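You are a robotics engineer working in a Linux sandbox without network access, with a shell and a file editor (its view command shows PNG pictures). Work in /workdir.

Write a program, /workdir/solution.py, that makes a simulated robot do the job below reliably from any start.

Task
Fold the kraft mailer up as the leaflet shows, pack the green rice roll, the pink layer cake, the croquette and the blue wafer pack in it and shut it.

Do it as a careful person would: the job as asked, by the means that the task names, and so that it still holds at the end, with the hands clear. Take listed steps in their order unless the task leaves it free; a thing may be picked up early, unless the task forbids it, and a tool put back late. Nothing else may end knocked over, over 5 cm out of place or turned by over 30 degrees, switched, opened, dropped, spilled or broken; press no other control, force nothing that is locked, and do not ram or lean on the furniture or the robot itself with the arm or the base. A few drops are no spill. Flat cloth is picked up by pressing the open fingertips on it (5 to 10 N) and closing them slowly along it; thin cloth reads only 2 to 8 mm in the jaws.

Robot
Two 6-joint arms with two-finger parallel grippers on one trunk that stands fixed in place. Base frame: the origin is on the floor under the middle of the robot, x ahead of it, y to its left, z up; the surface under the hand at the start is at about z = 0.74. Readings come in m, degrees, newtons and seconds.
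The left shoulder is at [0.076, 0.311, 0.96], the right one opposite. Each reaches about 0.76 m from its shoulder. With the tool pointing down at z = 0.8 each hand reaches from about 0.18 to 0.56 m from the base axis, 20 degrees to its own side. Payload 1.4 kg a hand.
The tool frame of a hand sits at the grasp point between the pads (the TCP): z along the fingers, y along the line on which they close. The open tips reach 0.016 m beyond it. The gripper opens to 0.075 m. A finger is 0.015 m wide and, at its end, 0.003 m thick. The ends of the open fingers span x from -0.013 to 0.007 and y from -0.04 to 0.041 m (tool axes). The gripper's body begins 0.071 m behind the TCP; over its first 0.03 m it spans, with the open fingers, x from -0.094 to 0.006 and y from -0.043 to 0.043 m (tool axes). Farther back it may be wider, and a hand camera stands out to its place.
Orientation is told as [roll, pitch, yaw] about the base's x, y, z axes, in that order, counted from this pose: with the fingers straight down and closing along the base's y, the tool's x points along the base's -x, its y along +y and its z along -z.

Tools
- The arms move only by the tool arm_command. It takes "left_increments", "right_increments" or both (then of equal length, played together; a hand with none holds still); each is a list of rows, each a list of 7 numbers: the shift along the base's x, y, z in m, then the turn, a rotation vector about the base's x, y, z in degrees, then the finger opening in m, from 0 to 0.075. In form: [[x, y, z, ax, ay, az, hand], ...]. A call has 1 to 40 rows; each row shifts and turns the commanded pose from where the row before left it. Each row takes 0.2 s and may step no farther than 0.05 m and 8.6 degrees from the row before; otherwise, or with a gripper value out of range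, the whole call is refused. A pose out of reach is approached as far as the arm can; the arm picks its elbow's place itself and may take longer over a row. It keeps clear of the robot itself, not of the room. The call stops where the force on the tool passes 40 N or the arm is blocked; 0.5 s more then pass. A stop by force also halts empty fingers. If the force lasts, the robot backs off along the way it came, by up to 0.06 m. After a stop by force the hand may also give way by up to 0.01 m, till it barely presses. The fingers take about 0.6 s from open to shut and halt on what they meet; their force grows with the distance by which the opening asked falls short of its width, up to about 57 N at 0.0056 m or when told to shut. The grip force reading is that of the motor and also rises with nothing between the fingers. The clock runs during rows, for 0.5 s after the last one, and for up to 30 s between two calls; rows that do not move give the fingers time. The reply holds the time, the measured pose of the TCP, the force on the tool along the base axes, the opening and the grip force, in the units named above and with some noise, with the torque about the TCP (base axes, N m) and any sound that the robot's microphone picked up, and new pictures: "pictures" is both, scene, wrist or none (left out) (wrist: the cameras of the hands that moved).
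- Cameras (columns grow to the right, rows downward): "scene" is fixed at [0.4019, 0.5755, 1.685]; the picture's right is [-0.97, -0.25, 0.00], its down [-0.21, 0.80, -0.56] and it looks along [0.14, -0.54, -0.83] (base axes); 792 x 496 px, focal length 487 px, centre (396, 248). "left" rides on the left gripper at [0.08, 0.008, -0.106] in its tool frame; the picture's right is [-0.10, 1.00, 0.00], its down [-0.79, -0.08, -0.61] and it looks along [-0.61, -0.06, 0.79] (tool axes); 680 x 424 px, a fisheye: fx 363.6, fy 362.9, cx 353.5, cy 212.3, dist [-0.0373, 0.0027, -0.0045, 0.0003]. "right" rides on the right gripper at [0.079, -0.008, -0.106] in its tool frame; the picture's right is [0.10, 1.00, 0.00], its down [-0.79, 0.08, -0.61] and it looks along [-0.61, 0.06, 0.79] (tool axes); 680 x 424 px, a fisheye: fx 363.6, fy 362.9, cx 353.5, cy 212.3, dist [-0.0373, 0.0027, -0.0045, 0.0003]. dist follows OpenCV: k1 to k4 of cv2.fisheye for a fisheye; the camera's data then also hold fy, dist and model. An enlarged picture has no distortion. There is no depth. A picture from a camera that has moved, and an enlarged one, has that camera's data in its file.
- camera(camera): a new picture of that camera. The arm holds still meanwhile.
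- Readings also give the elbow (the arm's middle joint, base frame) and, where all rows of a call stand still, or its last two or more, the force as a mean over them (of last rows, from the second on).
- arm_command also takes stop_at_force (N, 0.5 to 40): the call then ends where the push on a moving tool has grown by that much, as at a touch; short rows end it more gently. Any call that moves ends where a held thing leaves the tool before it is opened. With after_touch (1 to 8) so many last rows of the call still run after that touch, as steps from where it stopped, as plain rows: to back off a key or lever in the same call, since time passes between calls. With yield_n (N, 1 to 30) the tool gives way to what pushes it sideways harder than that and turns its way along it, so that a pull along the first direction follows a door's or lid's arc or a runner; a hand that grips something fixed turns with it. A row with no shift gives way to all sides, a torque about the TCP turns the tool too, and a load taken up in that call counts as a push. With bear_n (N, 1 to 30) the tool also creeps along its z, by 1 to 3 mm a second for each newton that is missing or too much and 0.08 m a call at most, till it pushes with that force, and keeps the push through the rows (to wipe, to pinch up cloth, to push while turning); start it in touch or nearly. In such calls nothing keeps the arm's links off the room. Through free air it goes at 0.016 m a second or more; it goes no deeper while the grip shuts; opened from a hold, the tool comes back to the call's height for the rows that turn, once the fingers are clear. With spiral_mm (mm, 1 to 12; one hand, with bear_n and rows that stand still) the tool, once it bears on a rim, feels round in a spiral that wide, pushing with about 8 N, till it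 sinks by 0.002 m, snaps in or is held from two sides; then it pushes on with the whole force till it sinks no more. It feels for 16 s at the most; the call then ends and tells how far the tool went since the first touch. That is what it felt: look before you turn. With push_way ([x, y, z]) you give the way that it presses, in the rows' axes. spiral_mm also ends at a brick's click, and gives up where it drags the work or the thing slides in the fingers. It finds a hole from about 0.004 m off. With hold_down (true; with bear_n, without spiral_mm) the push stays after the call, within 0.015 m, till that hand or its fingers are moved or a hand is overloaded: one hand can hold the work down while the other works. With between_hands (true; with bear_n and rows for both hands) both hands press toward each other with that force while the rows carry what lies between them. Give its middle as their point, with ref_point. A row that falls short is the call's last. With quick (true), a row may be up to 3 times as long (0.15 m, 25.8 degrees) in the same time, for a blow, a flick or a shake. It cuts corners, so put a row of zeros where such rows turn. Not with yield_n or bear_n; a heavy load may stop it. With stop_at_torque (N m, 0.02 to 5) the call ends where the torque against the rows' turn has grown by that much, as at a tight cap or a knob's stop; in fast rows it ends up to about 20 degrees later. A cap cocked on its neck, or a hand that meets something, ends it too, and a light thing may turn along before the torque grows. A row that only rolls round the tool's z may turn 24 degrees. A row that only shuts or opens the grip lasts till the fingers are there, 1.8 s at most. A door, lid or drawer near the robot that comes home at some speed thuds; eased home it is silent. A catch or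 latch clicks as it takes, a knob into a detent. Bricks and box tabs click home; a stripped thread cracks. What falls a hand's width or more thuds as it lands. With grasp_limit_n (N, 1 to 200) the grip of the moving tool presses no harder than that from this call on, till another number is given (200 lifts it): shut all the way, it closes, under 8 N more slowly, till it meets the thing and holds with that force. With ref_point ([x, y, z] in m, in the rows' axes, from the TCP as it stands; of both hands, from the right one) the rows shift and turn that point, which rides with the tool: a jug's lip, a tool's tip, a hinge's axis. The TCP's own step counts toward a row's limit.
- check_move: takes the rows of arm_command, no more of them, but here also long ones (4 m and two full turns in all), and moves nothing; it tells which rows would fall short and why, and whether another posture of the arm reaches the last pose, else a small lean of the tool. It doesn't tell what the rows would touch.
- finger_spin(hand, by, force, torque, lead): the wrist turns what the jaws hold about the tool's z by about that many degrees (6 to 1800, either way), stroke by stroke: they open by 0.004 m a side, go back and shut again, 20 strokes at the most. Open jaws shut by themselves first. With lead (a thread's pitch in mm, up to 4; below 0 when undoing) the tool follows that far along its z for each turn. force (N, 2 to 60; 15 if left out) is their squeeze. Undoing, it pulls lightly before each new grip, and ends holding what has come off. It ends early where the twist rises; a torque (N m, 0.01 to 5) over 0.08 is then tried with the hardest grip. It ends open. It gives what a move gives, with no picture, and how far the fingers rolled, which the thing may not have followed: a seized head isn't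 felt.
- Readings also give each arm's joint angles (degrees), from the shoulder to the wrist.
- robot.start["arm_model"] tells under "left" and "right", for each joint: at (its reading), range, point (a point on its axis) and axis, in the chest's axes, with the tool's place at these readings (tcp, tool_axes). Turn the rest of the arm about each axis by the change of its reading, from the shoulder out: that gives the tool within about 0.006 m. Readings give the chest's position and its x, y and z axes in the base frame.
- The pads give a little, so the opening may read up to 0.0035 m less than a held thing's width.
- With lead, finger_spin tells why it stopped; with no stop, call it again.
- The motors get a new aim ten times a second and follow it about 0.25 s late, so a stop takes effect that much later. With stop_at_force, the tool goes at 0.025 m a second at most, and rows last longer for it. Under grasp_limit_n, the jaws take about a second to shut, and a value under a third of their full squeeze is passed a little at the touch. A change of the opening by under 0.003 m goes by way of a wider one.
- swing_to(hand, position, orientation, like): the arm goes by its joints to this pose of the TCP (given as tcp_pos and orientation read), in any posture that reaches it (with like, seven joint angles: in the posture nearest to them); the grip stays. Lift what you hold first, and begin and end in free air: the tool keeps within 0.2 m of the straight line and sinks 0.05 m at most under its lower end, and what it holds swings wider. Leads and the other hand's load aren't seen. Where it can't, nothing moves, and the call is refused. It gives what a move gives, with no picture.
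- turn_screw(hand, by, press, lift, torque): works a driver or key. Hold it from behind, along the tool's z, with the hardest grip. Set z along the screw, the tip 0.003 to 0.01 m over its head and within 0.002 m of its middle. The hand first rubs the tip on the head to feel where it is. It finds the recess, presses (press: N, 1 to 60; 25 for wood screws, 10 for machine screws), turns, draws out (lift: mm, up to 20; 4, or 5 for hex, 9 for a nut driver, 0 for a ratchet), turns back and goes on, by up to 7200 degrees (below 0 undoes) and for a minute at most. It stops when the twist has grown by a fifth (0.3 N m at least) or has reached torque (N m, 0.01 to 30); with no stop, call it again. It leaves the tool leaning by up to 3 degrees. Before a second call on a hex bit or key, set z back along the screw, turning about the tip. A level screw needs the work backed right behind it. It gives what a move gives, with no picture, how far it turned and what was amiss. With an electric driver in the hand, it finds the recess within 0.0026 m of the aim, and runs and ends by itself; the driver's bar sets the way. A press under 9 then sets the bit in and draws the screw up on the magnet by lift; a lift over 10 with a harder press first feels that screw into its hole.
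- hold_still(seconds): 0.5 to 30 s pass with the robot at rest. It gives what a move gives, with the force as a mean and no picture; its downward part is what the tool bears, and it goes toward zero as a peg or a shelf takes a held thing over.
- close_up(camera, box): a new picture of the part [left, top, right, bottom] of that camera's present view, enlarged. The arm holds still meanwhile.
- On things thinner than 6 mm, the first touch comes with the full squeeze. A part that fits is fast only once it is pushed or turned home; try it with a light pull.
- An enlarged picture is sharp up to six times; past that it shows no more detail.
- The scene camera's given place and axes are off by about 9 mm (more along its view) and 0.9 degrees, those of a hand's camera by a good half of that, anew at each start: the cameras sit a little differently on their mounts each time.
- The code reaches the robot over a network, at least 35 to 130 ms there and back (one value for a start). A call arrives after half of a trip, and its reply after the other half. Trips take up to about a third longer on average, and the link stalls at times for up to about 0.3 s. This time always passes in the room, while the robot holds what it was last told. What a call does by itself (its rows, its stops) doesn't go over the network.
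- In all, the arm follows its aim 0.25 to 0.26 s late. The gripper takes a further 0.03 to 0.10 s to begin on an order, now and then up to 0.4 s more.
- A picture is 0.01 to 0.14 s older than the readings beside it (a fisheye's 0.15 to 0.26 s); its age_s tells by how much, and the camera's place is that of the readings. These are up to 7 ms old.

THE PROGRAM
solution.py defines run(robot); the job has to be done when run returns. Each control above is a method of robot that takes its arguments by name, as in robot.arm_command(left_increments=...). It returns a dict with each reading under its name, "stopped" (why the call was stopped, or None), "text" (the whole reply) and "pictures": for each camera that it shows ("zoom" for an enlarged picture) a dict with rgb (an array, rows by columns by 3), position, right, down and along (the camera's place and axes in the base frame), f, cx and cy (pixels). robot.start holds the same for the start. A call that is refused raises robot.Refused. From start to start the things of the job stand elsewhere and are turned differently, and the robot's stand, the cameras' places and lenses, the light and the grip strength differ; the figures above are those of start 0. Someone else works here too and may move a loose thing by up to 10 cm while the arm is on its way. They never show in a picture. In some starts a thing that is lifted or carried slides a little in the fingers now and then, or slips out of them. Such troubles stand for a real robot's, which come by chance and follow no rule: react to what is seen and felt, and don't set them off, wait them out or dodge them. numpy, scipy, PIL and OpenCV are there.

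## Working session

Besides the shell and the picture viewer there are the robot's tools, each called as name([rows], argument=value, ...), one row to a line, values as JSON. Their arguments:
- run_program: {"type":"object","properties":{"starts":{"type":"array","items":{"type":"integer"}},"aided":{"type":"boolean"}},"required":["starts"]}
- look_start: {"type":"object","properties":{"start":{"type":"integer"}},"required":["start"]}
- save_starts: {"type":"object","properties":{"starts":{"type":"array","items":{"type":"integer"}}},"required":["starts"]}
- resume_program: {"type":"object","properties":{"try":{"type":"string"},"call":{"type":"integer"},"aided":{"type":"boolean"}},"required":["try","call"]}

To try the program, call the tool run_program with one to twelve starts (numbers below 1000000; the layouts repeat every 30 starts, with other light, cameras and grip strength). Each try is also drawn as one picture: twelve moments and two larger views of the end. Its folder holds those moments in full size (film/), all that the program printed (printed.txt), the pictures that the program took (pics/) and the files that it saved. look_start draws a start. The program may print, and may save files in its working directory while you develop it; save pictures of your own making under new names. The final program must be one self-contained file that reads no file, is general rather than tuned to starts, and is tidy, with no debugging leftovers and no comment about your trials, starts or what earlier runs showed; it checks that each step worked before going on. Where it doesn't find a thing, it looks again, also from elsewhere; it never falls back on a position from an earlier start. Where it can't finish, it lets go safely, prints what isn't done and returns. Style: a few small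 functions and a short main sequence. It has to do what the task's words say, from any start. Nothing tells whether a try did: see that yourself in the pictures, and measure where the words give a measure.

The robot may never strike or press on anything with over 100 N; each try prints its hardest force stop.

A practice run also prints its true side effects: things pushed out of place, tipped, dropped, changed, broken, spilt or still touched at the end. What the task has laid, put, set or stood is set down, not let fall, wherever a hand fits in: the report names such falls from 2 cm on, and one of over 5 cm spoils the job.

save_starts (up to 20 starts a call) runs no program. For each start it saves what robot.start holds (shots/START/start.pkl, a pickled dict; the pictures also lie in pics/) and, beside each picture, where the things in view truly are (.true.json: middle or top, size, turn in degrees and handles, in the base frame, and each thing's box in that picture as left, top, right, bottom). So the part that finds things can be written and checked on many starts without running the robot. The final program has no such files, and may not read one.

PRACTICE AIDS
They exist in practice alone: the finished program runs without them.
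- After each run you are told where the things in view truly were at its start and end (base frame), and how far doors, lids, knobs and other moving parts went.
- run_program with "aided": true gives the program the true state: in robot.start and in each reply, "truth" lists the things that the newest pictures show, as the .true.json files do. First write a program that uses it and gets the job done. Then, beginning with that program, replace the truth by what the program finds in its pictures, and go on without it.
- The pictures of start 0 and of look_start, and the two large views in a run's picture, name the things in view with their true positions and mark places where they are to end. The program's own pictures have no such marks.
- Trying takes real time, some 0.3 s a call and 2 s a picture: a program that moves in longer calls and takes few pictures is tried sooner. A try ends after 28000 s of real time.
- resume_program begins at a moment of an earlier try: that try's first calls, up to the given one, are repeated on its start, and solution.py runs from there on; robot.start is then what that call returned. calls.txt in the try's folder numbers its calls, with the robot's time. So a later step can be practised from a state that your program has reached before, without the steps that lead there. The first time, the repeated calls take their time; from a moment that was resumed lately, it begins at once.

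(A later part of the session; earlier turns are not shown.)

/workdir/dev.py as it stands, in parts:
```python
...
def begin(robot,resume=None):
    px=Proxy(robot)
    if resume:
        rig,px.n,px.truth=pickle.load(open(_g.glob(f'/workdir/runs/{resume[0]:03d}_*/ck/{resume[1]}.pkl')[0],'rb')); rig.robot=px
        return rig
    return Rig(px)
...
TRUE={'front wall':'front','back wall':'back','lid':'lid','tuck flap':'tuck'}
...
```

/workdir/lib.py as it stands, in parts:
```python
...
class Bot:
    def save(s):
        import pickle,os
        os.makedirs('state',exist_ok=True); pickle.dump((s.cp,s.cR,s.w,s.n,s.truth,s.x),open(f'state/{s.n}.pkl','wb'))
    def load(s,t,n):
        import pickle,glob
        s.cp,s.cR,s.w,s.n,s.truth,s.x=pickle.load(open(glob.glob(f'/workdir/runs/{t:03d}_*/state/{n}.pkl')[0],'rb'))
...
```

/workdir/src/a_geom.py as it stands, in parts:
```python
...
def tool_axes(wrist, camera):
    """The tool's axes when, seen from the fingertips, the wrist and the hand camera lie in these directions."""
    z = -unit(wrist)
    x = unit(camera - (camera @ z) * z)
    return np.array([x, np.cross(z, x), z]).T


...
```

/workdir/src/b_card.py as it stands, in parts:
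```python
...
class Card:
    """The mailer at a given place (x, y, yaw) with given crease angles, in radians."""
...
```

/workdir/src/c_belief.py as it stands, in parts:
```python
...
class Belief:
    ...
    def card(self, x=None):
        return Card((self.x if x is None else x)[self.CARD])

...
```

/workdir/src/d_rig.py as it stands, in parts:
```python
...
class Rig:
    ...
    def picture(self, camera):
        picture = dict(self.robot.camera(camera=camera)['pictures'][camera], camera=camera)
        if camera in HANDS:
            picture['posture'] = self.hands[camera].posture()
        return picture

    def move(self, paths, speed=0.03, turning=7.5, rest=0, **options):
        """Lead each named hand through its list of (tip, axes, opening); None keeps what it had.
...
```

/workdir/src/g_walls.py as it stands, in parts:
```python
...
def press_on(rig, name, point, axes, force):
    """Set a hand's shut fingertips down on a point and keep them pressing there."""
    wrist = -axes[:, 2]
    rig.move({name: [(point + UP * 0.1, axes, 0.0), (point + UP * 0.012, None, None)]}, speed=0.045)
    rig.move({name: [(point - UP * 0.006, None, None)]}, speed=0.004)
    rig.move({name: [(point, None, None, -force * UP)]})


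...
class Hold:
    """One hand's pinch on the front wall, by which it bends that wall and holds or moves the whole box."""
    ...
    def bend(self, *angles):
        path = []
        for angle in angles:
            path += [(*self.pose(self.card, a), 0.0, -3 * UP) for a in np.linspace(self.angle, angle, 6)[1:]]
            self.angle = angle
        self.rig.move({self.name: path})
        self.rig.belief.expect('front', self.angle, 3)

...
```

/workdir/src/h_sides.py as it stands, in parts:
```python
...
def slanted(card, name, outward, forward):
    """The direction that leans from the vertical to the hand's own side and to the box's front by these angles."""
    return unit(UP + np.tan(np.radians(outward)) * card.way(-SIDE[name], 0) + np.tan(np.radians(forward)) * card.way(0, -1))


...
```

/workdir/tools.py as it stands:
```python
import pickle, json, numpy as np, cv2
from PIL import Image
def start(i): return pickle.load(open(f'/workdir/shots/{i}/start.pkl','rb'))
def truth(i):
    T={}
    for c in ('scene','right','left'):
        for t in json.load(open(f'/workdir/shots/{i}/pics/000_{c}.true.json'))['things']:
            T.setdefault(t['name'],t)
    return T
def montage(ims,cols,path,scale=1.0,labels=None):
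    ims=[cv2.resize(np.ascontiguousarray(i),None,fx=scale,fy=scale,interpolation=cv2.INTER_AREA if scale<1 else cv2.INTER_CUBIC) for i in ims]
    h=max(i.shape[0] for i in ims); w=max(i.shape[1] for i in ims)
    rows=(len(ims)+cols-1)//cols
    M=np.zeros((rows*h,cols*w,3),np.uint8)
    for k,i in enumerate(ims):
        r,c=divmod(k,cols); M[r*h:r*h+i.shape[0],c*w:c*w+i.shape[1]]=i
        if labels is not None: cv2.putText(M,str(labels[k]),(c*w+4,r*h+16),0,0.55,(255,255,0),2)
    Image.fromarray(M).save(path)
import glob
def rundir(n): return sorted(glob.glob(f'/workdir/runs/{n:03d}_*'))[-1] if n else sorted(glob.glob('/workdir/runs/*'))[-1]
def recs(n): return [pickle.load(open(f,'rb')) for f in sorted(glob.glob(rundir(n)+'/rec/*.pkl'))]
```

```bash
cd /workdir; cat src/g_walls.py src/h_sides.py dev.py chk.py mont.py
```

```text
# ---------------------------------------------------------------- front and back wall

class Hinge:
    """Places and directions about a crease whose flap points `out` when flat and `up` when folded square."""

    def __init__(self, point, out, up=UP):
        self.point, self.out, self.up = point, out, up

    def way(self, degrees):
        return self.out * np.cos(np.radians(degrees)) + self.up * np.sin(np.radians(degrees))

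    def at(self, degrees, lever, behind=0.0):
        """The place so many mm from the crease along a flap at this angle, and so many behind the flap."""
        return self.point + (lever * self.way(degrees) + behind * self.way(degrees - 90)) / 1000


def look(rig, *cameras):
    return sum(rig.belief.update(rig.picture(camera)) for camera in cameras)


def press_on(rig, name, point, axes, force):
    """Set a hand's shut fingertips down on a point and keep them pressing there."""
    wrist = -axes[:, 2]
    rig.move({name: [(point + UP * 0.1, axes, 0.0), (point + UP * 0.012, None, None)]}, speed=0.045)
    rig.move({name: [(point - UP * 0.006, None, None)]}, speed=0.004)
    rig.move({name: [(point, None, None, -force * UP)]})


def lift_off(rig, name, height=0.1):
    tip = rig.hands[name].pose()[0]
    rig.move({name: [(tip, None, None), (tip + UP * height, None, None)]}, speed=0.04)


def scoop(rig, name, hinge, length, angle):
    """Catch the edge of a flap that lies flat with one finger's pad, and raise the flap by an angle."""
    hand, gap, force = rig.hands[name], 0.04, 10.0

    def pad(point, lean, push=np.zeros(3)):
        axes = tool_axes(leaning(hinge.out, lean), np.cross(UP, hinge.out) * SIDE[name])
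        return point - hinge.way(-lean) * gap / 2, axes, gap, push

    def beside(off, z, forward=0.0, down=0.0):
        return pad(hinge.at(0, length + off, -z), 5, -forward * hinge.out - down * UP)

    rig.move({name: [beside(12, 80), beside(12, 12)]}, speed=0.045)
    for attempt in range(8):
        rig.move({name: [beside(8, 10), beside(8, 5), beside(8, 1), beside(8, -1, 0, 2), beside(6, -1, 2, 4),
                         beside(2, -1, 4, 4), beside(-2, -1, 5, 4), beside(-2, -1, 7, 4), beside(0, -1, force, 4)]})
        before = hand.pose()[0]
        rig.move({name: [beside(0, 4, force), beside(0, 9, force)]})
        flown = (before - hand.pose()[0]) @ hinge.out
        print('   scoop', attempt, round(1000 * flown))
        if flown < 0.01:
            break
    first = np.degrees(10 / length)
    rig.move({name: [pad(hinge.at(first, length), 35, -force * hinge.out)]
              + [pad(hinge.at(a, length - 15), 38, hinge.way(a + 90) * 150 / length - 2 * hinge.out)
                 for a in np.linspace(2 * first, angle, 5)]}, speed=0.02)
    rig.move({name: [pad(hinge.at(angle - 15, length - 15), 38), pad(hinge.at(angle - 20, length + 25), 38)]})


def sweep(rig, name, hinge, stations):
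    """Push a wall round its crease with the shut fingers, through stations of angle, lever and lean."""
    path = []
    for a, b in zip(stations, stations[1:]):
        for angle, lever, lean in np.linspace(a, b, 2 + int(abs(b[0] - a[0]) / 10))[bool(path):]:
            axes = tool_axes(leaning(hinge.out, lean), np.cross(UP, hinge.out) * SIDE[name])
            push = hinge.way(angle + 90) * np.interp(angle, [20, 60, 140, 165], [0, 130, 190, 400]) / lever
            path.append((hinge.at(angle, lever, 3), axes, 0.0, push))
    rig.move({name: path}, speed=0.025)


class Hold:
    """One hand's pinch on the front wall, by which it bends that wall and holds or moves the whole box."""

    def __init__(self, rig, name, u=58, camera=1, lean=20):
        self.rig, self.name, self.u, self.camera, self.lean = rig, name, u, camera, lean
        self.rest = self.angle = rig.belief.card().angle['front']

    def pose(self, card, angle, lever=42):
        own = card.way(-SIDE[self.name], 0)
        hinge = Hinge(card.at(-SIDE[self.name] * self.u, -58, 0.8), card.way(0, -1))
        wrist = hinge.way(angle) + np.tan(np.radians(self.lean)) * own
        return hinge.at(angle, lever), tool_axes(wrist, self.camera * own)

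    def take(self):
        self.card, self.angle = self.rig.belief.card(), max(self.angle, 35) + 3
        self.rig.move({self.name: [(*self.pose(self.card, self.angle, 110), 0.04)]}, speed=0.045)
        self.rig.move({self.name: [(*self.pose(self.card, self.angle), 0.04)]}, speed=0.02)
        self.rig.move({self.name: [(None, None, 0.02), (None, None, 0.01), (None, None, 0.0)]}, rest=2)

    def bend(self, *angles):
        path = []
        for angle in angles:
            path += [(*self.pose(self.card, a), 0.0, -3 * UP) for a in np.linspace(self.angle, angle, 6)[1:]]
            self.angle = angle
        self.rig.move({self.name: path})
        self.rig.belief.expect('front', self.angle, 3)

    def carry(self, x, y, yaw):
        belief, path = self.rig.belief, []
        state = belief.x[belief.CARD]
        start = np.r_[self.card.origin[:2], np.radians(self.card.yaw)]
        end = np.array([x, y, start[2] + np.radians(wrap(yaw - self.card.yaw))])
        for state[:3] in np.linspace(start, end, 7):
            tip, axes = self.pose(belief.card(), self.angle)
            path.append((tip + UP * 0.012, axes, 0.0))
        self.card = belief.card()
        self.rig.move({self.name: path + [(tip, axes, 0.0, -3 * UP)]}, speed=0.02, turning=6)
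        belief.loosen(5, 3)

    def roll(self, degrees):
        """Tip the box up about its edge on this hand's side."""
        tip, axes = self.pose(self.card, self.angle)
        edge = self.card.at(-SIDE[self.name] * 92, -58, 0)
        R = spin(self.card.way(0, -SIDE[self.name]), degrees)
        self.rig.move({self.name: [(edge + R @ (tip - edge), R @ axes, 0.0, -3 * UP)]}, turning=4)

    def release(self, rest):
        self.bend(rest)
        self.rig.move({self.name: [(None, None, 0.01), (None, None, 0.03), (*self.pose(self.card, rest, 130), 0.03)]})
        self.rig.belief.expect('front', rest, 8)
        self.rig.belief.loosen(4, 2)


# ---------------------------------------------------------------- ears and side walls

LETTER = {'left': 'L', 'right': 'R'}


def slanted(card, name, outward, forward):
    """The direction that leans from the vertical to the hand's own side and to the box's front by these angles."""
    return unit(UP + np.tan(np.radians(outward)) * card.way(-SIDE[name], 0) + np.tan(np.radians(forward)) * card.way(0, -1))


def fold_ear(rig, name, wall, most=165):
    """Sweep the ear on this hand's side of the front or back wall round, nearly flat against that wall."""
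    card, back = rig.belief.card(), wall == 'back'
    own, ear = card.way(-SIDE[name], 0), f'{wall} ear {LETTER[name]}'
    hinge = Hinge(card.on(wall, -SIDE[name] * 89.4, 84 if back else -84), own, card.R[NAMES.index(wall)][:, 2])
    axes = tool_axes(slanted(card, name, *((42, 22) if back else (25, -8))), own + 0.45 * back * card.way(0, 1))
    first = card.angle[ear]
    rig.move({name: [(hinge.at(first, 110, 12) + UP * 0.06, axes, 0.0), (hinge.at(first, 85, 12), None, None),
                     (hinge.at(first, 42, 10), None, None)]}, speed=0.04)
    for a in np.linspace(first, most, 6)[1:]:
        rig.move({name: [(hinge.at(x, 40, 5), None, None, 2.5 * hinge.way(x + 90)) for x in (a - 17, a)]}, speed=0.02)
        see(rig, name, False); line(rig, name, ear, wall, tag=str(round(a)))
    rig.move({name: [(hinge.at(a, 40, 5), None, None) for a in range(most - 20, 45, -20)]
              + [(hinge.at(30, 90) + UP * 0.05, None, None)]})
    rig.belief.expect(ear, 85, 10)


def side_path(card, name):
    """The open hand's way round a side wall: its inner finger raises the flap and rolls the inner wall down."""
    own, front, u = card.way(-SIDE[name], 0), card.way(0, -1), -SIDE[name]
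    foot, top = Hinge(card.at(u * 91.7, -15, 0.8), own), Hinge(card.at(u * 88.5, -15, 62.8), UP, -own)

    def pose(hinge, angle, lever, outward, forward, gap, force):
        axes = spin(np.cross(UP, own), outward) @ tool_axes(leaning(front, forward), front)
        across = axes[:, 1] * np.sign(axes[:, 1] @ own)
        return hinge.at(angle, lever, 2) + across * gap / 2000, axes, gap / 1000, force * hinge.way(angle + 90)

    return [pose(foot, 8, 145, 35, 0, 0, 0), pose(foot, 7, 100, 40, 0, 0, 0), pose(foot, 30, 102, 45, 5, 0, 1),
            pose(foot, 50, 102, 45, 10, 0, 1), pose(foot, 70, 102, 35, 20, 25, 1), pose(foot, 90, 102, 25, 25, 45, 1),
            pose(top, 30, 40, 25, 25, 45, 2), pose(top, 60, 40, 25, 25, 45, 2), pose(top, 90, 40, 25, 25, 50, 2),
            pose(top, 120, 40, 18, 25, 44, 2), pose(top, 150, 40, 8, 25, 28, 1), pose(top, 175, 40, 0, 25, 12, 0)]
"""loads the parts of the program into one namespace"""
import glob as _g
for _f in sorted(_g.glob('/workdir/src/*.py')):
    exec(compile(open(_f).read(),_f,'exec'),globals())
np.set_printoptions(precision=1,suppress=True,linewidth=220)
def tag(r,name,key=None):
    p=dict(r['pictures'][key or name],camera=name)
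    if name in HANDS: p['q']=np.radians(r[name+'_joint angles'])[Chain.JOINTS]
    return p
def toolR(o): return Rotation.from_euler('xyz',o,degrees=True).as_matrix()@DOWN
def overlay(bel,pic,trace=True):
    im=pic['rgb'].copy(); cam,_=bel.camera(pic); card=bel.card()
    P,_,_=card.rim(); d=P-cam['position']; L=np.linalg.norm(d,axis=1)
    vis=card.hit(cam['position'],d/L[:,None])[1]>L-0.003
    for a in project(cam,P[vis&(d@cam['along']>0.02)]): cv2.circle(im,(int(a[0]),int(a[1])),1,(255,0,0),-1)
    if trace and getattr(bel,'trace',None) is not None:
        for a,g in zip(*bel.trace[1:]): cv2.circle(im,(int(a[0]),int(a[1])),1,(0,255,0) if g else (255,255,0),-1)
    return im
import pickle,os,time
from PIL import Image
class Proxy:
    """counts calls, keeps replies and the truth, saves the state for resuming"""
    def __init__(s,robot): s.r=robot; s.start=robot.start; s.n=0; s.truth={}; s.seen={}; s.Refused=robot.Refused; s.rig=None; s.note(robot.start)
    def note(s,r):
        if r.get('pictures') and r.get('truth'):
            s.seen={t['name'].replace('kraft mailer ',''):t for t in r['truth']}; s.truth.update(s.seen)
    def __getattr__(s,k):
        if k.startswith('__'): raise AttributeError(k)
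        def f(**kw):
            r=getattr(s.r,k)(**kw); s.n+=1; s.note(r)
            os.makedirs('rec',exist_ok=True); pickle.dump(dict(r,call=k,kw=kw),open(f'rec/{s.n:04d}.pkl','wb'))
            odd=[l for l in r['text'].split('\n') if not l.startswith(('stops so far','clock','left_','right_','left joints','right joints','chest'))]
            if k not in('camera','close_up') and (odd or r['stopped']): print('  !',s.n,r['stopped'] or '',' | '.join(odd)[:330])
            return r
        return f
def checkpoint(rig,name=''):
    px=rig.robot; rig.robot=None; os.makedirs('ck',exist_ok=True)
    pickle.dump((rig,px.n,px.truth),open(f'ck/{px.n}.pkl','wb')); rig.robot=px
    if name: print('== ck',px.n,name,'t=%.0f'%rig.reply['clock'])
def begin(robot,resume=None):
    px=Proxy(robot)
    if resume:
        rig,px.n,px.truth=pickle.load(open(_g.glob(f'/workdir/runs/{resume[0]:03d}_*/ck/{resume[1]}.pkl')[0],'rb')); rig.robot=px
        return rig
    return Rig(px)
def short(n): return ''.join(w[0] for w in n.split())
TRUE={'front wall':'front','back wall':'back','lid':'lid','tuck flap':'tuck'}
for _s,_S in (('left','L'),('right','R')):
    for _a,_b in (('front ear','front ear'),('back ear','back ear'),('outer wall','outer'),('wall top','top'),('inner wall','inner'),('lid wing','wing')): TRUE[f'{_s} {_a}']=f'{_b} {_S}'
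def ang(rig):
    s=rig.robot.seen; m=s.get('kraft mailer',{})
    print('    T',m.get('centre'),m.get('yaw'),m.get('tilt'),{TRUE[n]:t['now'] for n,t in s.items() if 'now' in t and abs(t['now'])>0.5})
def adopt(rig,place=False):
    """copy the true crease angles (and place) into the belief"""
    b=rig.belief
    for n,t in rig.robot.seen.items():
        if 'now' in t: b.expect(TRUE[n],t['now'],0.3)
def hold(card,yaw,*tilts):
    """tool down with the camera towards azimuth yaw of the box frame, then tilted about box axes"""
    R=spin(UP,yaw-180)@DOWN
    for ax,d in tilts: R=spin({'u':[1,0,0],'v':[0,1,0],'z':UP}[ax],d)@R
    return card.axes@R
def say(rig,h,tag=''):
    H=rig.hands[h]; c=rig.belief.card(); p,R=H.pose()
    print(rig.robot.n,tag,h[0],'tip',c.local(p),'aim',c.local(H.aim[0]),'rot',np.degrees(rotvec(R@H.aim[1].T))@c.axes,'F',H.force@c.axes,'w %.1f'%(1000*H.opening),'MISS %.3f'%H.miss if getattr(H,'miss',0)>1e-3 else '')
def see(rig,cam,use=True):
    p=rig.picture(cam); rig.belief.trace=None
    if use=='truth': adopt(rig)
    n=rig.belief.update(p) if use else 0
    os.makedirs('ov',exist_ok=True); Image.fromarray(overlay(rig.belief,p)).save(f'ov/{rig.robot.n:04d}_{cam}.png'); checkpoint(rig)
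    return p
def quickstart(robot):
    rig=begin(robot); b=rig.belief; m=rig.robot.truth['kraft mailer']
    b.x[54:57]=[*m['centre'][:2],np.radians(m['yaw'])]; b.loosen(1,0.3)
    b.update(dict(robot.start['pictures']['scene'],camera='scene'))
    rig.move({h:[(np.array([0.36,s*0.16,0.9]),spin(UP,-s*35)@DOWN,0.075)] for h,s in (('left',1),('right',-1))},rest=1)
    for h in HANDS:
        p=rig.picture(h); H=rig.hands[h]
        print(h,b.calibrate_mount(p,H.tcp,H.tool,H.opening),b.update(p))
    return rig
def zoom(rig,h,side=0,half=30):
    H=rig.hands[h]; x=353.5+side*(H.opening/2+0.0016)/0.142*363+(-6 if h=='left' else 6); y=170
    return rig.robot.close_up(camera=h,box=[int(x-half*1.6),int(y-half),int(x+half*1.6),int(y+half)])
def retruth(rig,cam):
    """look, and put the card where the truth says (mm rounding only)"""
    see(rig,cam,False); adopt(rig); ang(rig)
def line(rig,h,*names,tag=''):
    H=rig.hands[h]; c=rig.belief.card(); p,R=H.pose(); s=rig.robot.seen; inv={v:k for k,v in TRUE.items()}; m=s.get('kraft mailer',{})
    print(rig.robot.n,tag,c.local(p),'F',(H.force@c.axes).round(),[s.get(inv[n],{}).get('now') for n in names],m.get('centre'),m.get('yaw'))
def reach(rig,h,tip,R):
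    H=rig.hands[h]; q,m=H.chain.inverse(tip-TIP*R[:,2],R,H.aim_q); _,_,P,_=H.chain.forward(q)
    return 'miss %.3f q %s wrist-dist %.3f'%(m,np.degrees(q).round(),np.linalg.norm(P[3]-P[1]))
_move=Rig.move
def _ckmove(self,*a,**k):
    if isinstance(self.robot,Proxy) and hasattr(self,'reply'): checkpoint(self)
    return _move(self,*a,**k)
Rig.move=_ckmove
_picture=Rig.picture
def _ckpicture(self,*a,**k):
    if isinstance(self.robot,Proxy) and hasattr(self,'reply'): checkpoint(self)
    return _picture(self,*a,**k)
Rig.picture=_ckpicture
"""offline clearance and reach checks (development only)"""
from dev import *
from tools import start
S0=start(15)
CH={h:Chain(S0['arm_model'][h],np.array(S0['chest position'])) for h in HANDS}
def grid(step=3):
    P,K=[],[]
    us=np.arange(-222,223,step); vs=np.arange(-120,293,step)
    for u in us:
        for v in vs:
            k=PANEL_MAP[int((v+300)*2),int((u+300)*2)]
            if k>=0: P.append((u/1000,v/1000,0)); K.append(k)
    r=rim_samples(3.0)
    return np.vstack([P,r[0]]),np.r_[K,r[2]]
GP,GK=grid()
def mk(x=0.39,y=0.0,yaw=-90,**a):
    ang=[a.get(n.replace(' ','_'),a.get(n[:-2].replace(' ','_') if n[-2]==' ' else n,0)) for n in CREASES]
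    return Card(np.r_[x,y,np.radians(yaw),np.radians(ang)])
def cloud(c): return np.einsum('nij,nj->ni',c.R[GK],GP)+c.t[GK]
def box(p,lo,hi):
    d=np.maximum(np.array(lo)-p,p-np.array(hi)); return np.where(d.max(1)>0,np.linalg.norm(np.maximum(d,0),axis=1),d.max(1))
def sdf(P,tip,R,w):
    """mm from the points to the hand's parts"""
    p=(P-tip)@R*1000; p[:,2]*=-1; x,y,h=p.T; w=w*1000
    t=np.interp(h,[0,25,45,65],[3,6.5,14,20]); xb=np.interp(h,[0,25,45,62],[-7,-32,-62,-93]); ay=np.abs(y)-w/2
    d=np.stack([-h,h-72,x-7,(xb-x)*0.65,-ay,ay-t],1); f=np.where(d.max(1)>0,np.linalg.norm(np.maximum(d,0),axis=1),d.max(1))
    return dict(finger=f,palm=box(p,(-94,-45,72),(6,45,117)),body=box(p,(-78,-34,117),(-10,34,230)),cam=box(p,(50,-25,108),(112,25,155)))
def lowest(tip,R,w):
    pts=[(x,y,-h) for x in(-94,6) for y in(-45,45) for h in(72,117)]+[(x,y,-h) for x in(50,112) for y in(-25,25) for h in(108,155)]+[(-93,s*(w*500+20),-62) for s in(-1,1)]
    return 1000*((np.array(pts)/1000@R.T+tip)[:,2].min()-TABLE)
def clear(c,tip,R,w,skip=(),P=None):
    P=cloud(c) if P is None else P; D=sdf(P,tip,R,w); best=(lowest(tip,R,w),'table','')
    for part,d in D.items():
        if part=='finger': d=np.where(np.isin(GK,[NAMES.index(s) for s in skip]),99,d)
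        i=d.argmin()
        if d[i]<best[0]: best=(d[i],NAMES[GK[i]],part)
    return best
def ik(h,tip,R,q=None):
    ch=CH[h]; q,m=ch.inverse(tip-TIP*R[:,2],R,ch.zero if q is None else q); P=ch.forward(q)[2]
    return q,m,np.linalg.norm(P[3]-P[1]),P[4]
def rep(h,c,tip,R,w,skip=(),q=None):
    q,m,d,wr=ik(h,tip,R,q); cl=clear(c,tip,R,w,skip)
    return 'clear %.0f %s/%s | miss %.3f q %s reach %.3f wrist %s'%(*cl,m,np.degrees(q).round().astype(int),d,(wr*1000).round().astype(int))
if __name__=='__main__':
    ch=CH['right']; p,R,P,A=ch.forward(ch.zero); print(((P-p)@R*1000).round(),np.degrees(ch.limits).round())
#!/usr/bin/env python3
import sys,glob,os
from tools import *
# usage: mont.py run(or 'last') pattern cols scale [from to]
run=sys.argv[1]
if run=='last': run=sorted(glob.glob('/workdir/runs/*'))[-1]
elif not os.path.isdir(run): run=sorted(glob.glob(f'/workdir/runs/{int(run):03d}_*'))[-1]
fs=sorted(sum([glob.glob(f'{run}/pics/*{p}*.png') if not p.startswith('@') else glob.glob(f'{run}/{p[1:]}*.png') for p in sys.argv[2].split(',')],[]))
if len(sys.argv)>5: fs=fs[int(sys.argv[5]):int(sys.argv[6])]
print(run,[os.path.basename(f)[:-4] for f in fs])
montage([np.array(Image.open(f).convert('RGB')) for f in fs],int(sys.argv[3]),'/workdir/tmp/v.png',float(sys.argv[4]),[os.path.basename(f)[:-4] for f in fs])
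```

```bash
cd /workdir; cat runs/046_start15/printed.txt | tail -40; python3 mont.py 46 @ov/ 3 0.7 3 12; ls runs/046_start15 runs/046_start15/film
```

```text
    T [0.449, 0.0, 0.759] -89.0 8 {'front': 89.5, 'outer L': 2.0, 'top L': 5.1, 'inner L': 0.6, 'back ear L': -3.8}
[0.453, -0.187, 0.784]
124 0 w0 [180.8 -13.9  51.2] F [ 1.  8. -4.] [28.6, None, 9.1, None] [0.447, 0.0, 0.742] -88.0
126 1 w0 [158.1 -14.   79. ] F [ 2.  6. -3.] [47.6, 7.8, 7.1, None] [0.447, 0.0, 0.742] -88.0
128 2 w25 [137.3 -13.8  90.6] F [ 2.  1. -0.] [68.4, 7.0, 6.4, None] [0.447, 0.0, 0.742] -88.0
130 3 w45 [112.2 -14.9  95.4] F [ 0.  7. -0.] [88.1, 6.3, 5.7, None] [0.447, 0.0, 0.742] -88.0
132 4 w44 [ 90.  -14.9  88.5] F [3. 0. 2.] [90.4, 25.3, 14.3, None] [0.447, 0.0, 0.742] -88.0
134 5 w44 [ 77.9 -15.   74.3] F [ 2. -1.  5.] [90.4, 42.0, 25.2, 58.4] [0.447, 0.0, 0.742] -88.0
136 6 w50 [ 75.1 -14.   61.8] F [ 5. -2. 10.] [90.8, 16.8, 69.3, 58.7] [0.447, 0.0, 0.742] -88.0
138 7 w45 [69.7 -8.4 61. ] F [ 7. -8. 14.] [91.0, 14.4, 76.4, 59.4] [0.45, 0.001, 0.741] -88.0
140 8 w30 [69.   0.4 63.4] F [ 6. -9. 15.] [90.9, 6.4, 88.7, 60.1] [0.455, 0.006, 0.741] -86.0
142 9 w15 [74.5  5.5 66.3] F [ 3. -5. 18.] [90.9, 5.6, 93.6, 61.1] [0.457, 0.008, 0.741] -86.0
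    T [0.457, 0.008, 0.741] -86.0 0 {'top R': 5.8, 'inner R': 93.6, 'outer R': 90.8, 'front ear R': 111.5, 'front': 89.1, 'back ear R': 93.9, 'top L': 1.2, 'back': 61.2}
/workdir/runs/046_start15 ['0128_right', '0130_right', '0132_right', '0134_right', '0136_right', '0138_right', '0140_right', '0142_right', '0143_scene']
runs/046_start15:
calls.txt
ck
film
film.png
ov
pics
printed.txt
rec
solution.py

runs/046_start15/film:
00_156s.png
01_164s.png
02_164s.png
03_174s.png
04_181s.png
05_181s.png
06_191s.png
07_191s.png
08_202s.png
09_202s.png
10_202s.png
11_202s.png
```

View /workdir/tmp/v.png

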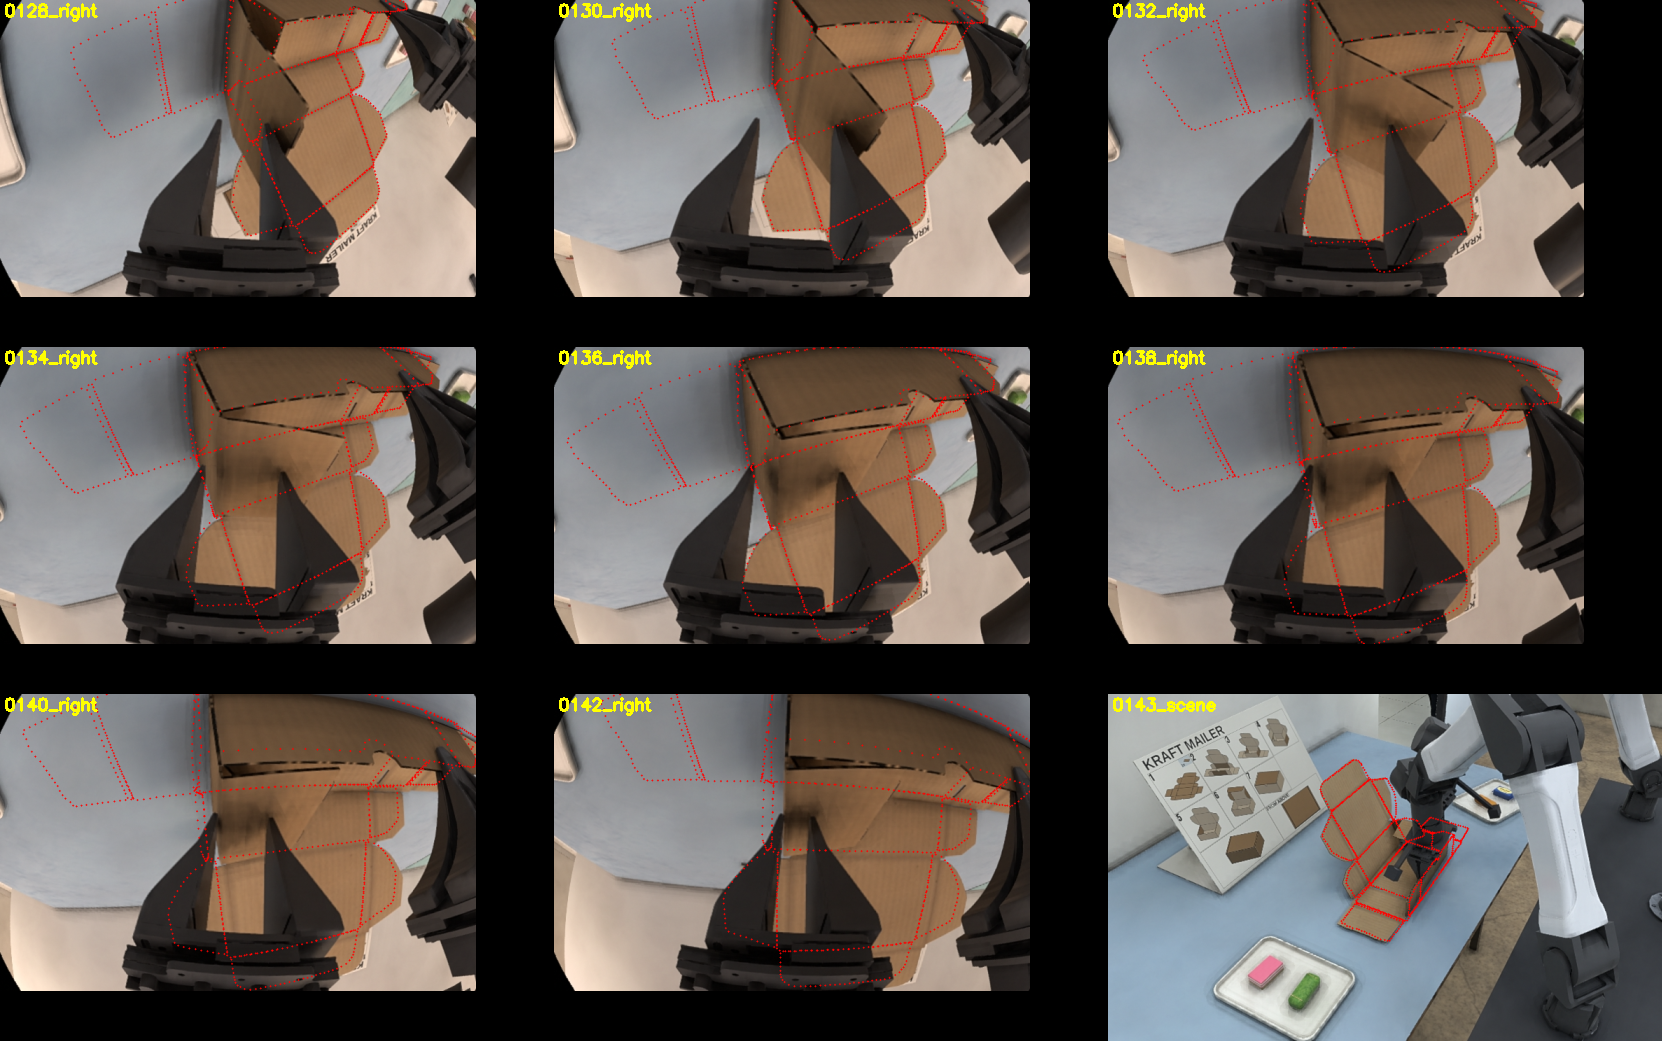

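```bash
cd /workdir; cat > solution.py <<'EOF'
import sys
sys.path.insert(0,'/workdir')
from dev import *
def run(robot):
    rig=begin(robot,(44,89)); b=rig.belief; c=b.card()
    h=Hold(rig,'left'); h.angle=90; h.card=Card(np.r_[0.44,0,-np.pi/2,b.x[57:]])
    press_on(rig,'right',c.at(60,15,1.6),tool_axes(slanted(c,'right',35,0),c.way(1,0)),15)
    def tru():
        rig.picture('left'); return rig.robot.seen['front wall']['now']
    def test(a,guess,wait=0):
        rig.move({'left':[(None,None,0.02),(None,None,0.01),(None,None,0.0)]},rest=2)
        h.bend(a)
        if wait: rig.robot.hold_still(seconds=wait)
        m=tru(); h.bend(guess); g=tru()
        rig.move({'left':[(None,None,0.01),(None,None,0.02),(None,None,0.03),(None,None,0.045)]},rest=2); r=tru()
        print('to',a,'was',m,'let go at',g,'rest',r,flush=True)
        h.bend(r) if 0 else None
        return r
    r=test(90,60)
    rig.robot.hold_still(seconds=20); print('20 s later',tru())
    test(90,60,25)
    test(20,40)
    test(90,60)
    test(90,60)
    test(125,75)
    test(95,75)
    test(45,55)
    test(95,75)
    test(95,75,25)
EOF
```

```text
(no output)
```

resume_program(try="044_start15", call=89, aided=true)

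```text
start 15: the program ran to its end; ended at 314 s after 77 calls; force stops 0; side effects: order box is still touched; picture: runs/047_start15/film.png
truly, at the start (base frame, m): kraft mailer middle [0.432, 0.083, 0.741], turned -72.0 degrees; green rice roll middle [0.443, 0.393, 0.754], turned -84.0 degrees; kraft mailer inside top [0.436, 0.085, 0.742], turned -72.0 degrees; pink layer cake middle [0.523, 0.396, 0.754], turned -93.0 degrees; croquette middle [0.41, -0.343, 0.754], turned 159.0 degrees; blue wafer pack middle [0.385, -0.419, 0.753], turned 168.0 degrees; kraft mailer left outer wall middle [0.394, 0.2, 0.741], turned to -0.0 degrees (shut 90.0, open 0.0); kraft mailer left front ear middle [0.313, 0.166, 0.741], turned to -0.0 degrees (shut 90.0, open 0.0); kraft mailer left wall top middle [0.384, 0.232, 0.741], turned to 0.0 degrees (shut 90.0, open 0.0); kraft mailer left inner wall middle [0.374, 0.263, 0.741], turned to 0.0 degrees (shut 90.0, open 0.0); kraft mailer right front ear middle [0.384, -0.053, 0.741], turned to -0.0 degrees (shut 90.0, open 0.0); kraft mailer front wall middle [0.348, 0.056, 0.741], turned to 0.0 degrees (shut 90.0, open 0.0); kraft mailer left back ear middle [0.48, 0.22, 0.741], turned to 0.0 degrees (shut 90.0, open 0.0); kraft mailer back wall middle [0.517, 0.111, 0.741], turned to -0.0 degrees (shut 90.0, open 0.0); kraft mailer right wall top middle [0.48, -0.065, 0.741], turned to 0.0 degrees (shut 90.0, open 0.0); kraft mailer right inner wall middle [0.49, -0.096, 0.741], turned to 0.0 degrees (shut 90.0, open 0.0)
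truly, at the end (base frame, m): kraft mailer middle [0.477, -0.016, 0.741], turned -86.0 degrees; green rice roll middle [0.443, 0.393, 0.754], turned -84.0 degrees; kraft mailer inside top [0.481, -0.015, 0.742], turned -86.0 degrees; pink layer cake middle [0.523, 0.396, 0.754], turned -93.0 degrees; croquette middle [0.41, -0.343, 0.754], turned 159.0 degrees; blue wafer pack middle [0.385, -0.419, 0.753], turned 168.0 degrees; kraft mailer left front ear middle [0.395, 0.094, 0.765], turned to 0.8 degrees (shut 90.0, open 0.0); kraft mailer right outer wall middle [0.486, -0.138, 0.741], turned to 0.2 degrees (shut 90.0, open 0.0); kraft mailer right front ear middle [0.411, -0.136, 0.765], turned to -0.7 degrees (shut 90.0, open 0.0); kraft mailer right back ear middle [0.559, -0.125, 0.766], turned to -5.6 degrees (shut 90.0, open 0.0); kraft mailer right wall top middle [0.489, -0.171, 0.741], turned to -0.2 degrees (shut 90.0, open 0.0); kraft mailer front wall middle [0.402, -0.021, 0.766], turned to 55.0 degrees (shut 90.0, open 0.0); kraft mailer back wall middle [0.549, -0.01, 0.769], turned to 63.2 degrees (shut 90.0, open 0.0); kraft mailer left outer wall middle [0.469, 0.107, 0.741], turned to 0.1 degrees (shut 90.0, open 0.0); kraft mailer right inner wall middle [0.491, -0.204, 0.741], turned to -0.3 degrees (shut 90.0, open 0.0); kraft mailer left wall top middle [0.466, 0.14, 0.741], turned to -0.1 degrees (shut 90.0, open 0.0)
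truly, parts that move: kraft mailer left outer wall turns from 90 (shut) to 0 (open) degrees: -0 at the start, -0 to 1.1 on the way, 0.1 at the end; kraft mailer left front ear turns from 90 (shut) to 0 (open) degrees: -0 at the start, -0.5 to 4.7 on the way, 0.8 at the end; kraft mailer left wall top turns from 90 (shut) to 0 (open) degrees: 0 at the start, -0.1 to 0 on the way, -0.1 at the end; kraft mailer left inner wall turns from 90 (shut) to 0 (open) degrees: 0 at the start, 0 to 0 on the way, -0 at the end; kraft mailer right front ear turns from 90 (shut) to 0 (open) degrees: -0 at the start, -0.8 to 0.3 on the way, -0.7 at the end; kraft mailer front wall turns from 90 (shut) to 0 (open) degrees: 0 at the start, 0 to 122 on the way, 55 at the end; kraft mailer left back ear turns from 90 (shut) to 0 (open) degrees: 0 at the start, -6.5 to 0 on the way, -4.9 at the end; kraft mailer back wall turns from 90 (shut) to 0 (open) degrees: -0 at the start, -0 to 71 on the way, 63.2 at the end
to 90 was 89.5 let go at 59.3 rest 49.6
20 s later 49.6
to 90 was 89.9 let go at 59.5 rest 49.6
  ! 111  left hand out of reach, approached as far as the arm can: row 7 (row 7: the arm would meet the robot's body; short by 0.003 m and 3.0 degrees)
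  ! 113  left hand out of reach, approached as far as the arm can: row 1 (row 1: the arm would meet the robot's body; short by 0.011 m and 5.0 degrees)
to 20 was 34.0 let go at 34.0 rest 37.3
to 90 was 89.5 let go at 59.3 rest 49.3
to 90 was 90.0 let go at 59.2 rest 49.6
to 125 was 121.4 let go at 70.3 rest 49.9
to 95 was 89.7 let go at 69.5 rest 52.3
to 45 was 39.3 let go at 49.4 rest 49.0
to 95 was 89.0 let go at 69.0 rest 52.5
to 95 was 88.9 let go at 66.2 rest 55.0
```

```bash
cd /workdir; python3 - <<'EOF'
import pickle,glob
for f in sorted(glob.glob('runs/047_start15/rec/*.pkl')):
    r=pickle.load(open(f,'rb'))
    if r['call']=='camera':
        t={x['name']:x for x in r['truth']}
        m=t.get('kraft mailer',{})
        print(f[-8:-4],m.get('centre'),m.get('yaw'),m.get('tilt'),t['kraft mailer front wall']['now'],t.get('kraft mailer back wall',{}).get('now'))
EOF
python3 mont.py 47 left 4 0.6 16 28
```

```text
0095 [0.45, -0.004, 0.741] -88.0 0 89.5 71.0
0097 [0.45, -0.004, 0.741] -88.0 0 59.3 71.0
0099 [0.45, -0.004, 0.741] -88.0 0 49.6 71.0
0101 [0.45, -0.004, 0.741] -88.0 0 49.6 71.0
0105 [0.451, -0.004, 0.741] -88.0 0 89.9 71.0
0107 [0.451, -0.004, 0.741] -88.0 0 59.5 71.0
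0109 [0.451, -0.004, 0.741] -88.0 0 49.6 71.0
0112 [0.452, -0.004, 0.741] -89.0 0 34.0 71.0
0114 [0.452, -0.004, 0.741] -89.0 0 34.0 71.0
0116 [0.452, -0.004, 0.741] -89.0 0 37.3 71.0
0119 [0.453, -0.004, 0.741] -89.0 0 89.5 71.0
0121 [0.453, -0.004, 0.741] -89.0 0 59.3 71.0
0123 [0.453, -0.004, 0.741] -89.0 0 49.3 71.0
0126 [0.452, -0.004, 0.741] -89.0 0 90.0 70.9
0128 [0.452, -0.004, 0.741] -89.0 0 59.2 70.9
0130 [0.452, -0.004, 0.741] -89.0 0 49.6 70.9
0133 [0.496, -0.026, 0.741] -94.0 0 121.4 61.6
0135 [0.479, -0.016, 0.741] -87.0 0 70.3 63.2
0137 [0.479, -0.016, 0.741] -87.0 0 49.9 63.2
0140 [0.479, -0.016, 0.741] -87.0 0 89.7 63.2
0142 [0.479, -0.016, 0.741] -87.0 0 69.5 63.2
0144 [0.479, -0.016, 0.741] -87.0 0 52.3 63.2
0147 [0.477, -0.016, 0.741] -86.0 0 39.3 63.2
0149 [0.477, -0.016, 0.741] -86.0 0 49.4 63.2
0151 [0.477, -0.016, 0.741] -86.0 0 49.0 63.2
0154 [0.478, -0.016, 0.741] -86.0 0 89.0 63.2
0156 [0.478, -0.016, 0.741] -86.0 0 69.0 63.2
0158 [0.478, -0.016, 0.741] -86.0 0 52.5 63.2
0162 [0.477, -0.016, 0.741] -86.0 0 88.9 63.2
0164 [0.477, -0.016, 0.741] -86.0 0 66.2 63.2
0166 [0.477, -0.016, 0.741] -86.0 0 55.0 63.2
/workdir/runs/047_start15 ['165_left', '167_left', '170_left', '173_left', '175_left', '177_left', '180_left', '183_left', '185_left', '188_left', '190_left', '192_left']
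```

View /workdir/tmp/v.png

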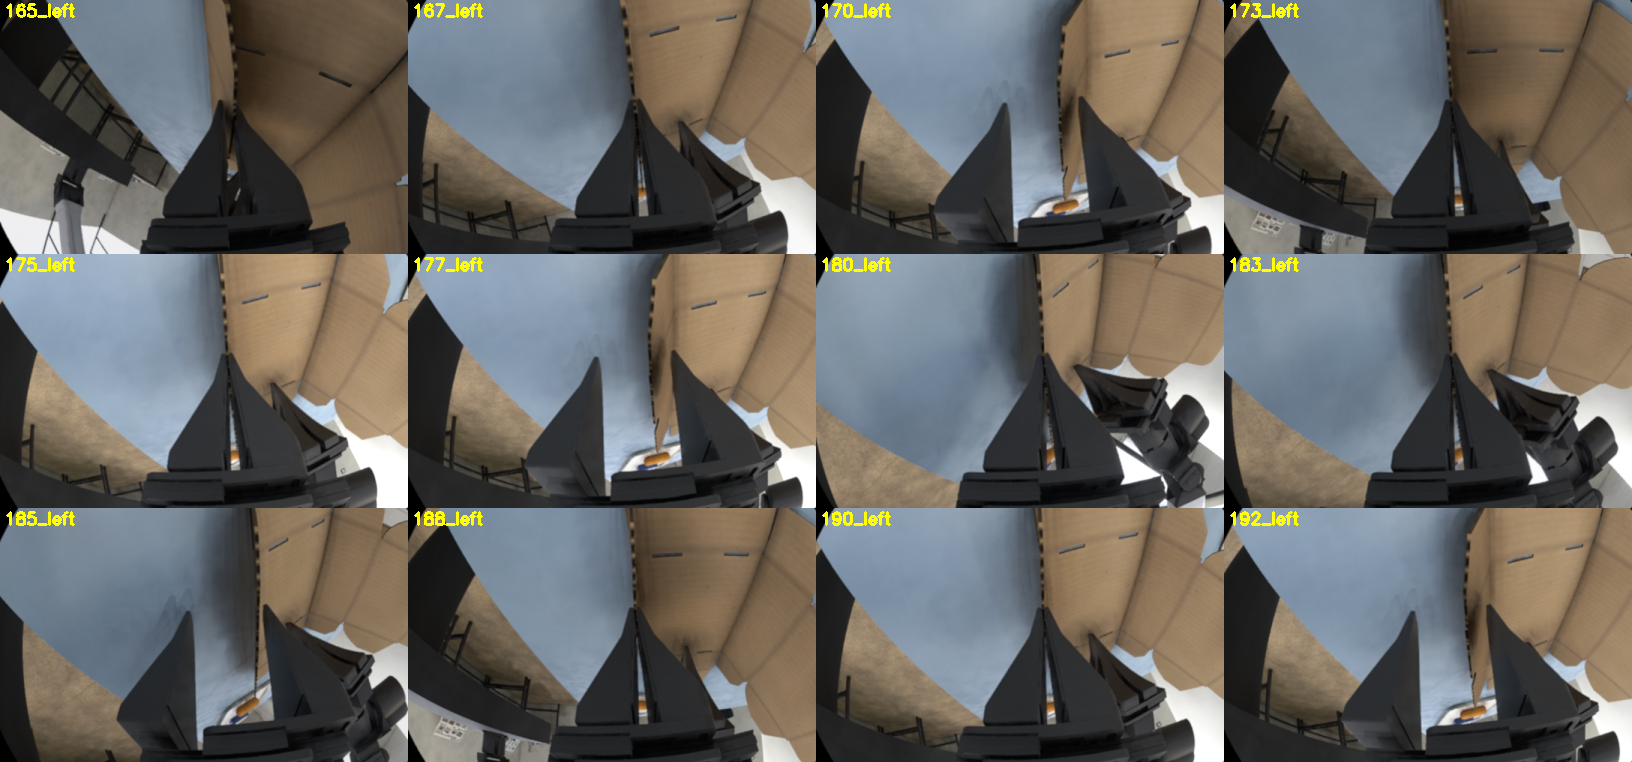

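```bash
cd /workdir; cat > hist.py <<'EOF'
import pickle,glob,sys
from dev import TRUE
run=sys.argv[1]; names=sys.argv[2].split(',')
d=sorted(glob.glob('runs/*'))[-1] if run=='last' else sorted(glob.glob(f'runs/{int(run):03d}_*'))[-1]
for f in sorted(glob.glob(d+'/rec/*.pkl')):
    r=pickle.load(open(f,'rb'))
    if r['call']=='camera' and r.get('truth'):
        t={TRUE.get(x['name'].replace('kraft mailer ',''),x['name']):x for x in r['truth']}
        m=t.get('kraft mailer',{})
        print(f[-8:-4],r['kw']['camera'][0],m.get('centre'),m.get('yaw'),m.get('tilt'),[t.get(n,{}).get('now') for n in names])
EOF
python3 hist.py 46 "front,front ear R,back,back ear R,outer R,top R,inner R"; python3 hist.py 45 "front,front ear R,back,back ear R,lid"; python3 hist.py 44 "front,back,lid,tuck"; python3 hist.py 43 "front,back,lid,tuck"; cat runs/045_start15/solution.py
```

```text
0120 r [0.449, 0.0, 0.759] -89.0 8 [89.5, None, None, None, 0.2, -0.0, 0.0]
0124 r [0.447, 0.0, 0.742] -88.0 1 [90.2, 89.0, None, 79.7, 28.6, None, 9.1]
0126 r [0.447, 0.0, 0.742] -88.0 1 [90.2, 89.0, None, 79.7, 47.6, 7.8, 7.1]
0128 r [0.447, 0.0, 0.742] -88.0 1 [90.2, 89.0, None, 79.7, 68.4, 7.0, 6.4]
0130 r [0.447, 0.0, 0.742] -88.0 1 [90.2, 89.5, None, 88.5, 88.1, 6.3, 5.7]
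0132 r [0.447, 0.0, 0.742] -88.0 1 [90.2, None, None, 92.8, 90.4, 25.3, 14.3]
0134 r [0.447, 0.0, 0.742] -88.0 1 [90.2, None, 58.4, 96.5, 90.4, 42.0, 25.2]
0136 r [0.447, 0.0, 0.742] -88.0 1 [90.0, 110.0, 58.7, 95.3, 90.8, 16.8, 69.3]
0138 r [0.45, 0.001, 0.741] -88.0 0 [89.9, 116.9, 59.4, 95.4, 91.0, 14.4, 76.4]
0140 r [0.455, 0.006, 0.741] -86.0 0 [89.4, 117.7, 60.1, 94.5, 90.9, 6.4, 88.7]
0142 r [0.457, 0.008, 0.741] -86.0 0 [89.2, 112.6, 61.1, 94.0, 90.9, 5.6, 93.6]
0143 s [0.457, 0.008, 0.741] -86.0 0 [89.1, 111.5, 61.2, 93.9, 90.8, 5.8, 93.6]
0090 r [0.451, -0.005, 0.741] -88.0 0 [89.4, 0.3, 71.0, None, -0.2]
0093 r [0.451, 0.0, 0.741] -87.0 0 [90.2, 0.3, None, 27.6, None]
0095 r [0.451, 0.001, 0.741] -87.0 0 [90.2, 0.3, None, 71.9, None]
0097 r [0.451, 0.001, 0.741] -87.0 0 [90.2, 0.3, 67.7, 100.5, None]
0099 r [0.451, 0.0, 0.741] -87.0 0 [90.2, 0.3, 64.4, 128.1, None]
0101 r [0.451, 0.0, 0.741] -87.0 0 [90.2, None, 51.3, 154.9, -0.2]
0103 r [0.451, 0.0, 0.741] -87.0 0 [90.1, 0.3, None, 79.8, None]
0106 r [0.451, 0.0, 0.741] -87.0 0 [90.2, 44.1, None, 79.8, None]
0108 r [0.451, 0.0, 0.741] -87.0 0 [90.2, 80.6, None, 79.8, None]
0110 r [0.451, 0.0, 0.741] -87.0 0 [90.2, 116.3, 57.0, 79.8, None]
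0112 r [0.451, 0.0, 0.741] -87.0 0 [90.2, 147.8, 57.0, 79.8, None]
0114 r [0.451, 0.0, 0.741] -87.0 0 [90.2, 170.7, 57.0, 79.8, None]
0116 r [0.451, 0.0, 0.741] -87.0 0 [90.1, 89.0, None, 79.8, None]
0117 s [0.451, 0.0, 0.741] -87.0 0 [90.1, 89.0, None, 79.8, None]
0068 l [0.369, -0.068, 0.741] -9.0 0 [32.4, 78.5, -0.2, None]
0069 r [0.369, -0.068, 0.741] -9.0 0 [32.4, 78.5, -0.2, None]
0073 r [0.369, -0.068, 0.742] -10.0 0 [37.1, 76.2, -0.3, None]
0075 r [0.371, -0.07, 0.741] -9.0 0 [89.9, 76.0, -0.3, None]
0077 l [0.445, -0.004, 0.741] -75.0 0 [90.4, 72.6, -0.2, None]
0080 r [0.445, -0.005, 0.741] -75.0 0 [49.6, 72.5, -0.2, None]
0081 l [0.445, -0.005, 0.741] -75.0 0 [49.6, 72.5, -0.2, None]
0088 r [0.451, -0.005, 0.741] -88.0 0 [89.4, 71.0, -0.2, None]
0089 s [0.451, -0.005, 0.741] -88.0 0 [89.4, 71.0, -0.2, None]
0040 r [0.367, -0.072, 0.741] -10.0 0 [33.8, 0.1, -0.1, None]
0047 l [0.369, -0.068, 0.741] -9.0 0 [32.4, -0.0, -0.0, 0.5]
0053 l [0.369, -0.068, 0.741] -9.0 0 [32.4, 12.0, None, 1.2]
0056 l [0.369, -0.068, 0.741] -9.0 0 [32.4, 138.5, 1.6, None]
0058 l [0.369, -0.068, 0.741] -9.0 0 [32.4, 143.3, -2.4, None]
0060 l [0.369, -0.068, 0.741] -9.0 0 [32.4, 147.1, -8.5, None]
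0062 l [0.369, -0.068, 0.741] -9.0 0 [32.4, 82.9, -0.2, None]
0064 l [0.369, -0.068, 0.741] -9.0 0 [32.4, 78.5, -0.2, 0.8]
0065 s [0.369, -0.068, 0.741] -9.0 0 [32.4, 78.5, -0.2, 0.8]
import sys
sys.path.insert(0,'/workdir')
from dev import *
def run(robot):
    rig=begin(robot,(44,89)); b=rig.belief; c=b.card()
    b.expect('back',74,6); b.expect('lid',0,2); see(rig,'right'); print({k:round(v) for k,v in b.card().angle.items() if abs(v)>2})
    for w in ('back','front'):
        fold_ear(rig,'right',w); b.expect('back',72,8); b.loosen(2,1); see(rig,'right'); ang(rig); print({k:round(v) for k,v in b.card().angle.items() if abs(v)>2})
    see(rig,'scene',False)
```

```bash
cd /workdir; python3 - <<'EOF'
import pickle,numpy as np,cv2
from PIL import Image
ims=[]
for n in (132,134,136,138):
    r=pickle.load(open(f'runs/046_start15/rec/{n:04d}.pkl','rb'))
    ims.append(cv2.resize(r['pictures']['right']['rgb'][20:280,240:560],None,fx=2.4,fy=2.4,interpolation=cv2.INTER_CUBIC))
    if n in(136,):
        for t in r['truth']:
            if 'right' in t['name']: print(t)
Image.fromarray(np.vstack([np.hstack(ims[:2]),np.hstack(ims[2:])])).save('tmp/v.png')
EOF
```

```text
{'name': 'kraft mailer right wall top', 'centre': [0.451, -0.091, 0.805], 'moves': 'turns', 'axis': [-1.0, -0.03, 0.0], 'pivot': [0.451, -0.092, 0.803], 'now': 16.8, 'shut_open': [90.0, 0.0]}
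{'name': 'kraft mailer right inner wall', 'centre': [0.45, -0.06, 0.81], 'handles': [[0.449, -0.037, 0.811]], 'moves': 'turns', 'axis': [-1.0, -0.03, 0.0], 'pivot': [0.451, -0.09, 0.808], 'now': 69.3, 'shut_open': [90.0, 0.0]}
{'name': 'kraft mailer right outer wall', 'centre': [0.451, -0.092, 0.772], 'moves': 'turns', 'axis': [-1.0, -0.03, 0.0], 'pivot': [0.451, -0.092, 0.741], 'now': 90.8, 'shut_open': [90.0, 0.0]}
{'name': 'kraft mailer right front ear', 'centre': [0.416, -0.082, 0.771], 'handles': [[0.435, -0.074, 0.767]], 'moves': 'turns', 'axis': [0.0, -0.01, 1.0], 'pivot': [0.393, -0.092, 0.772], 'now': 110.0, 'shut_open': [90.0, 0.0]}
{'name': 'kraft mailer right back ear', 'centre': [0.502, -0.086, 0.779], 'handles': [[0.482, -0.085, 0.787]], 'moves': 'turns', 'axis': [-0.52, -0.01, -0.85], 'pivot': [0.525, -0.087, 0.768], 'now': 95.3, 'shut_open': [90.0, 0.0]}
```

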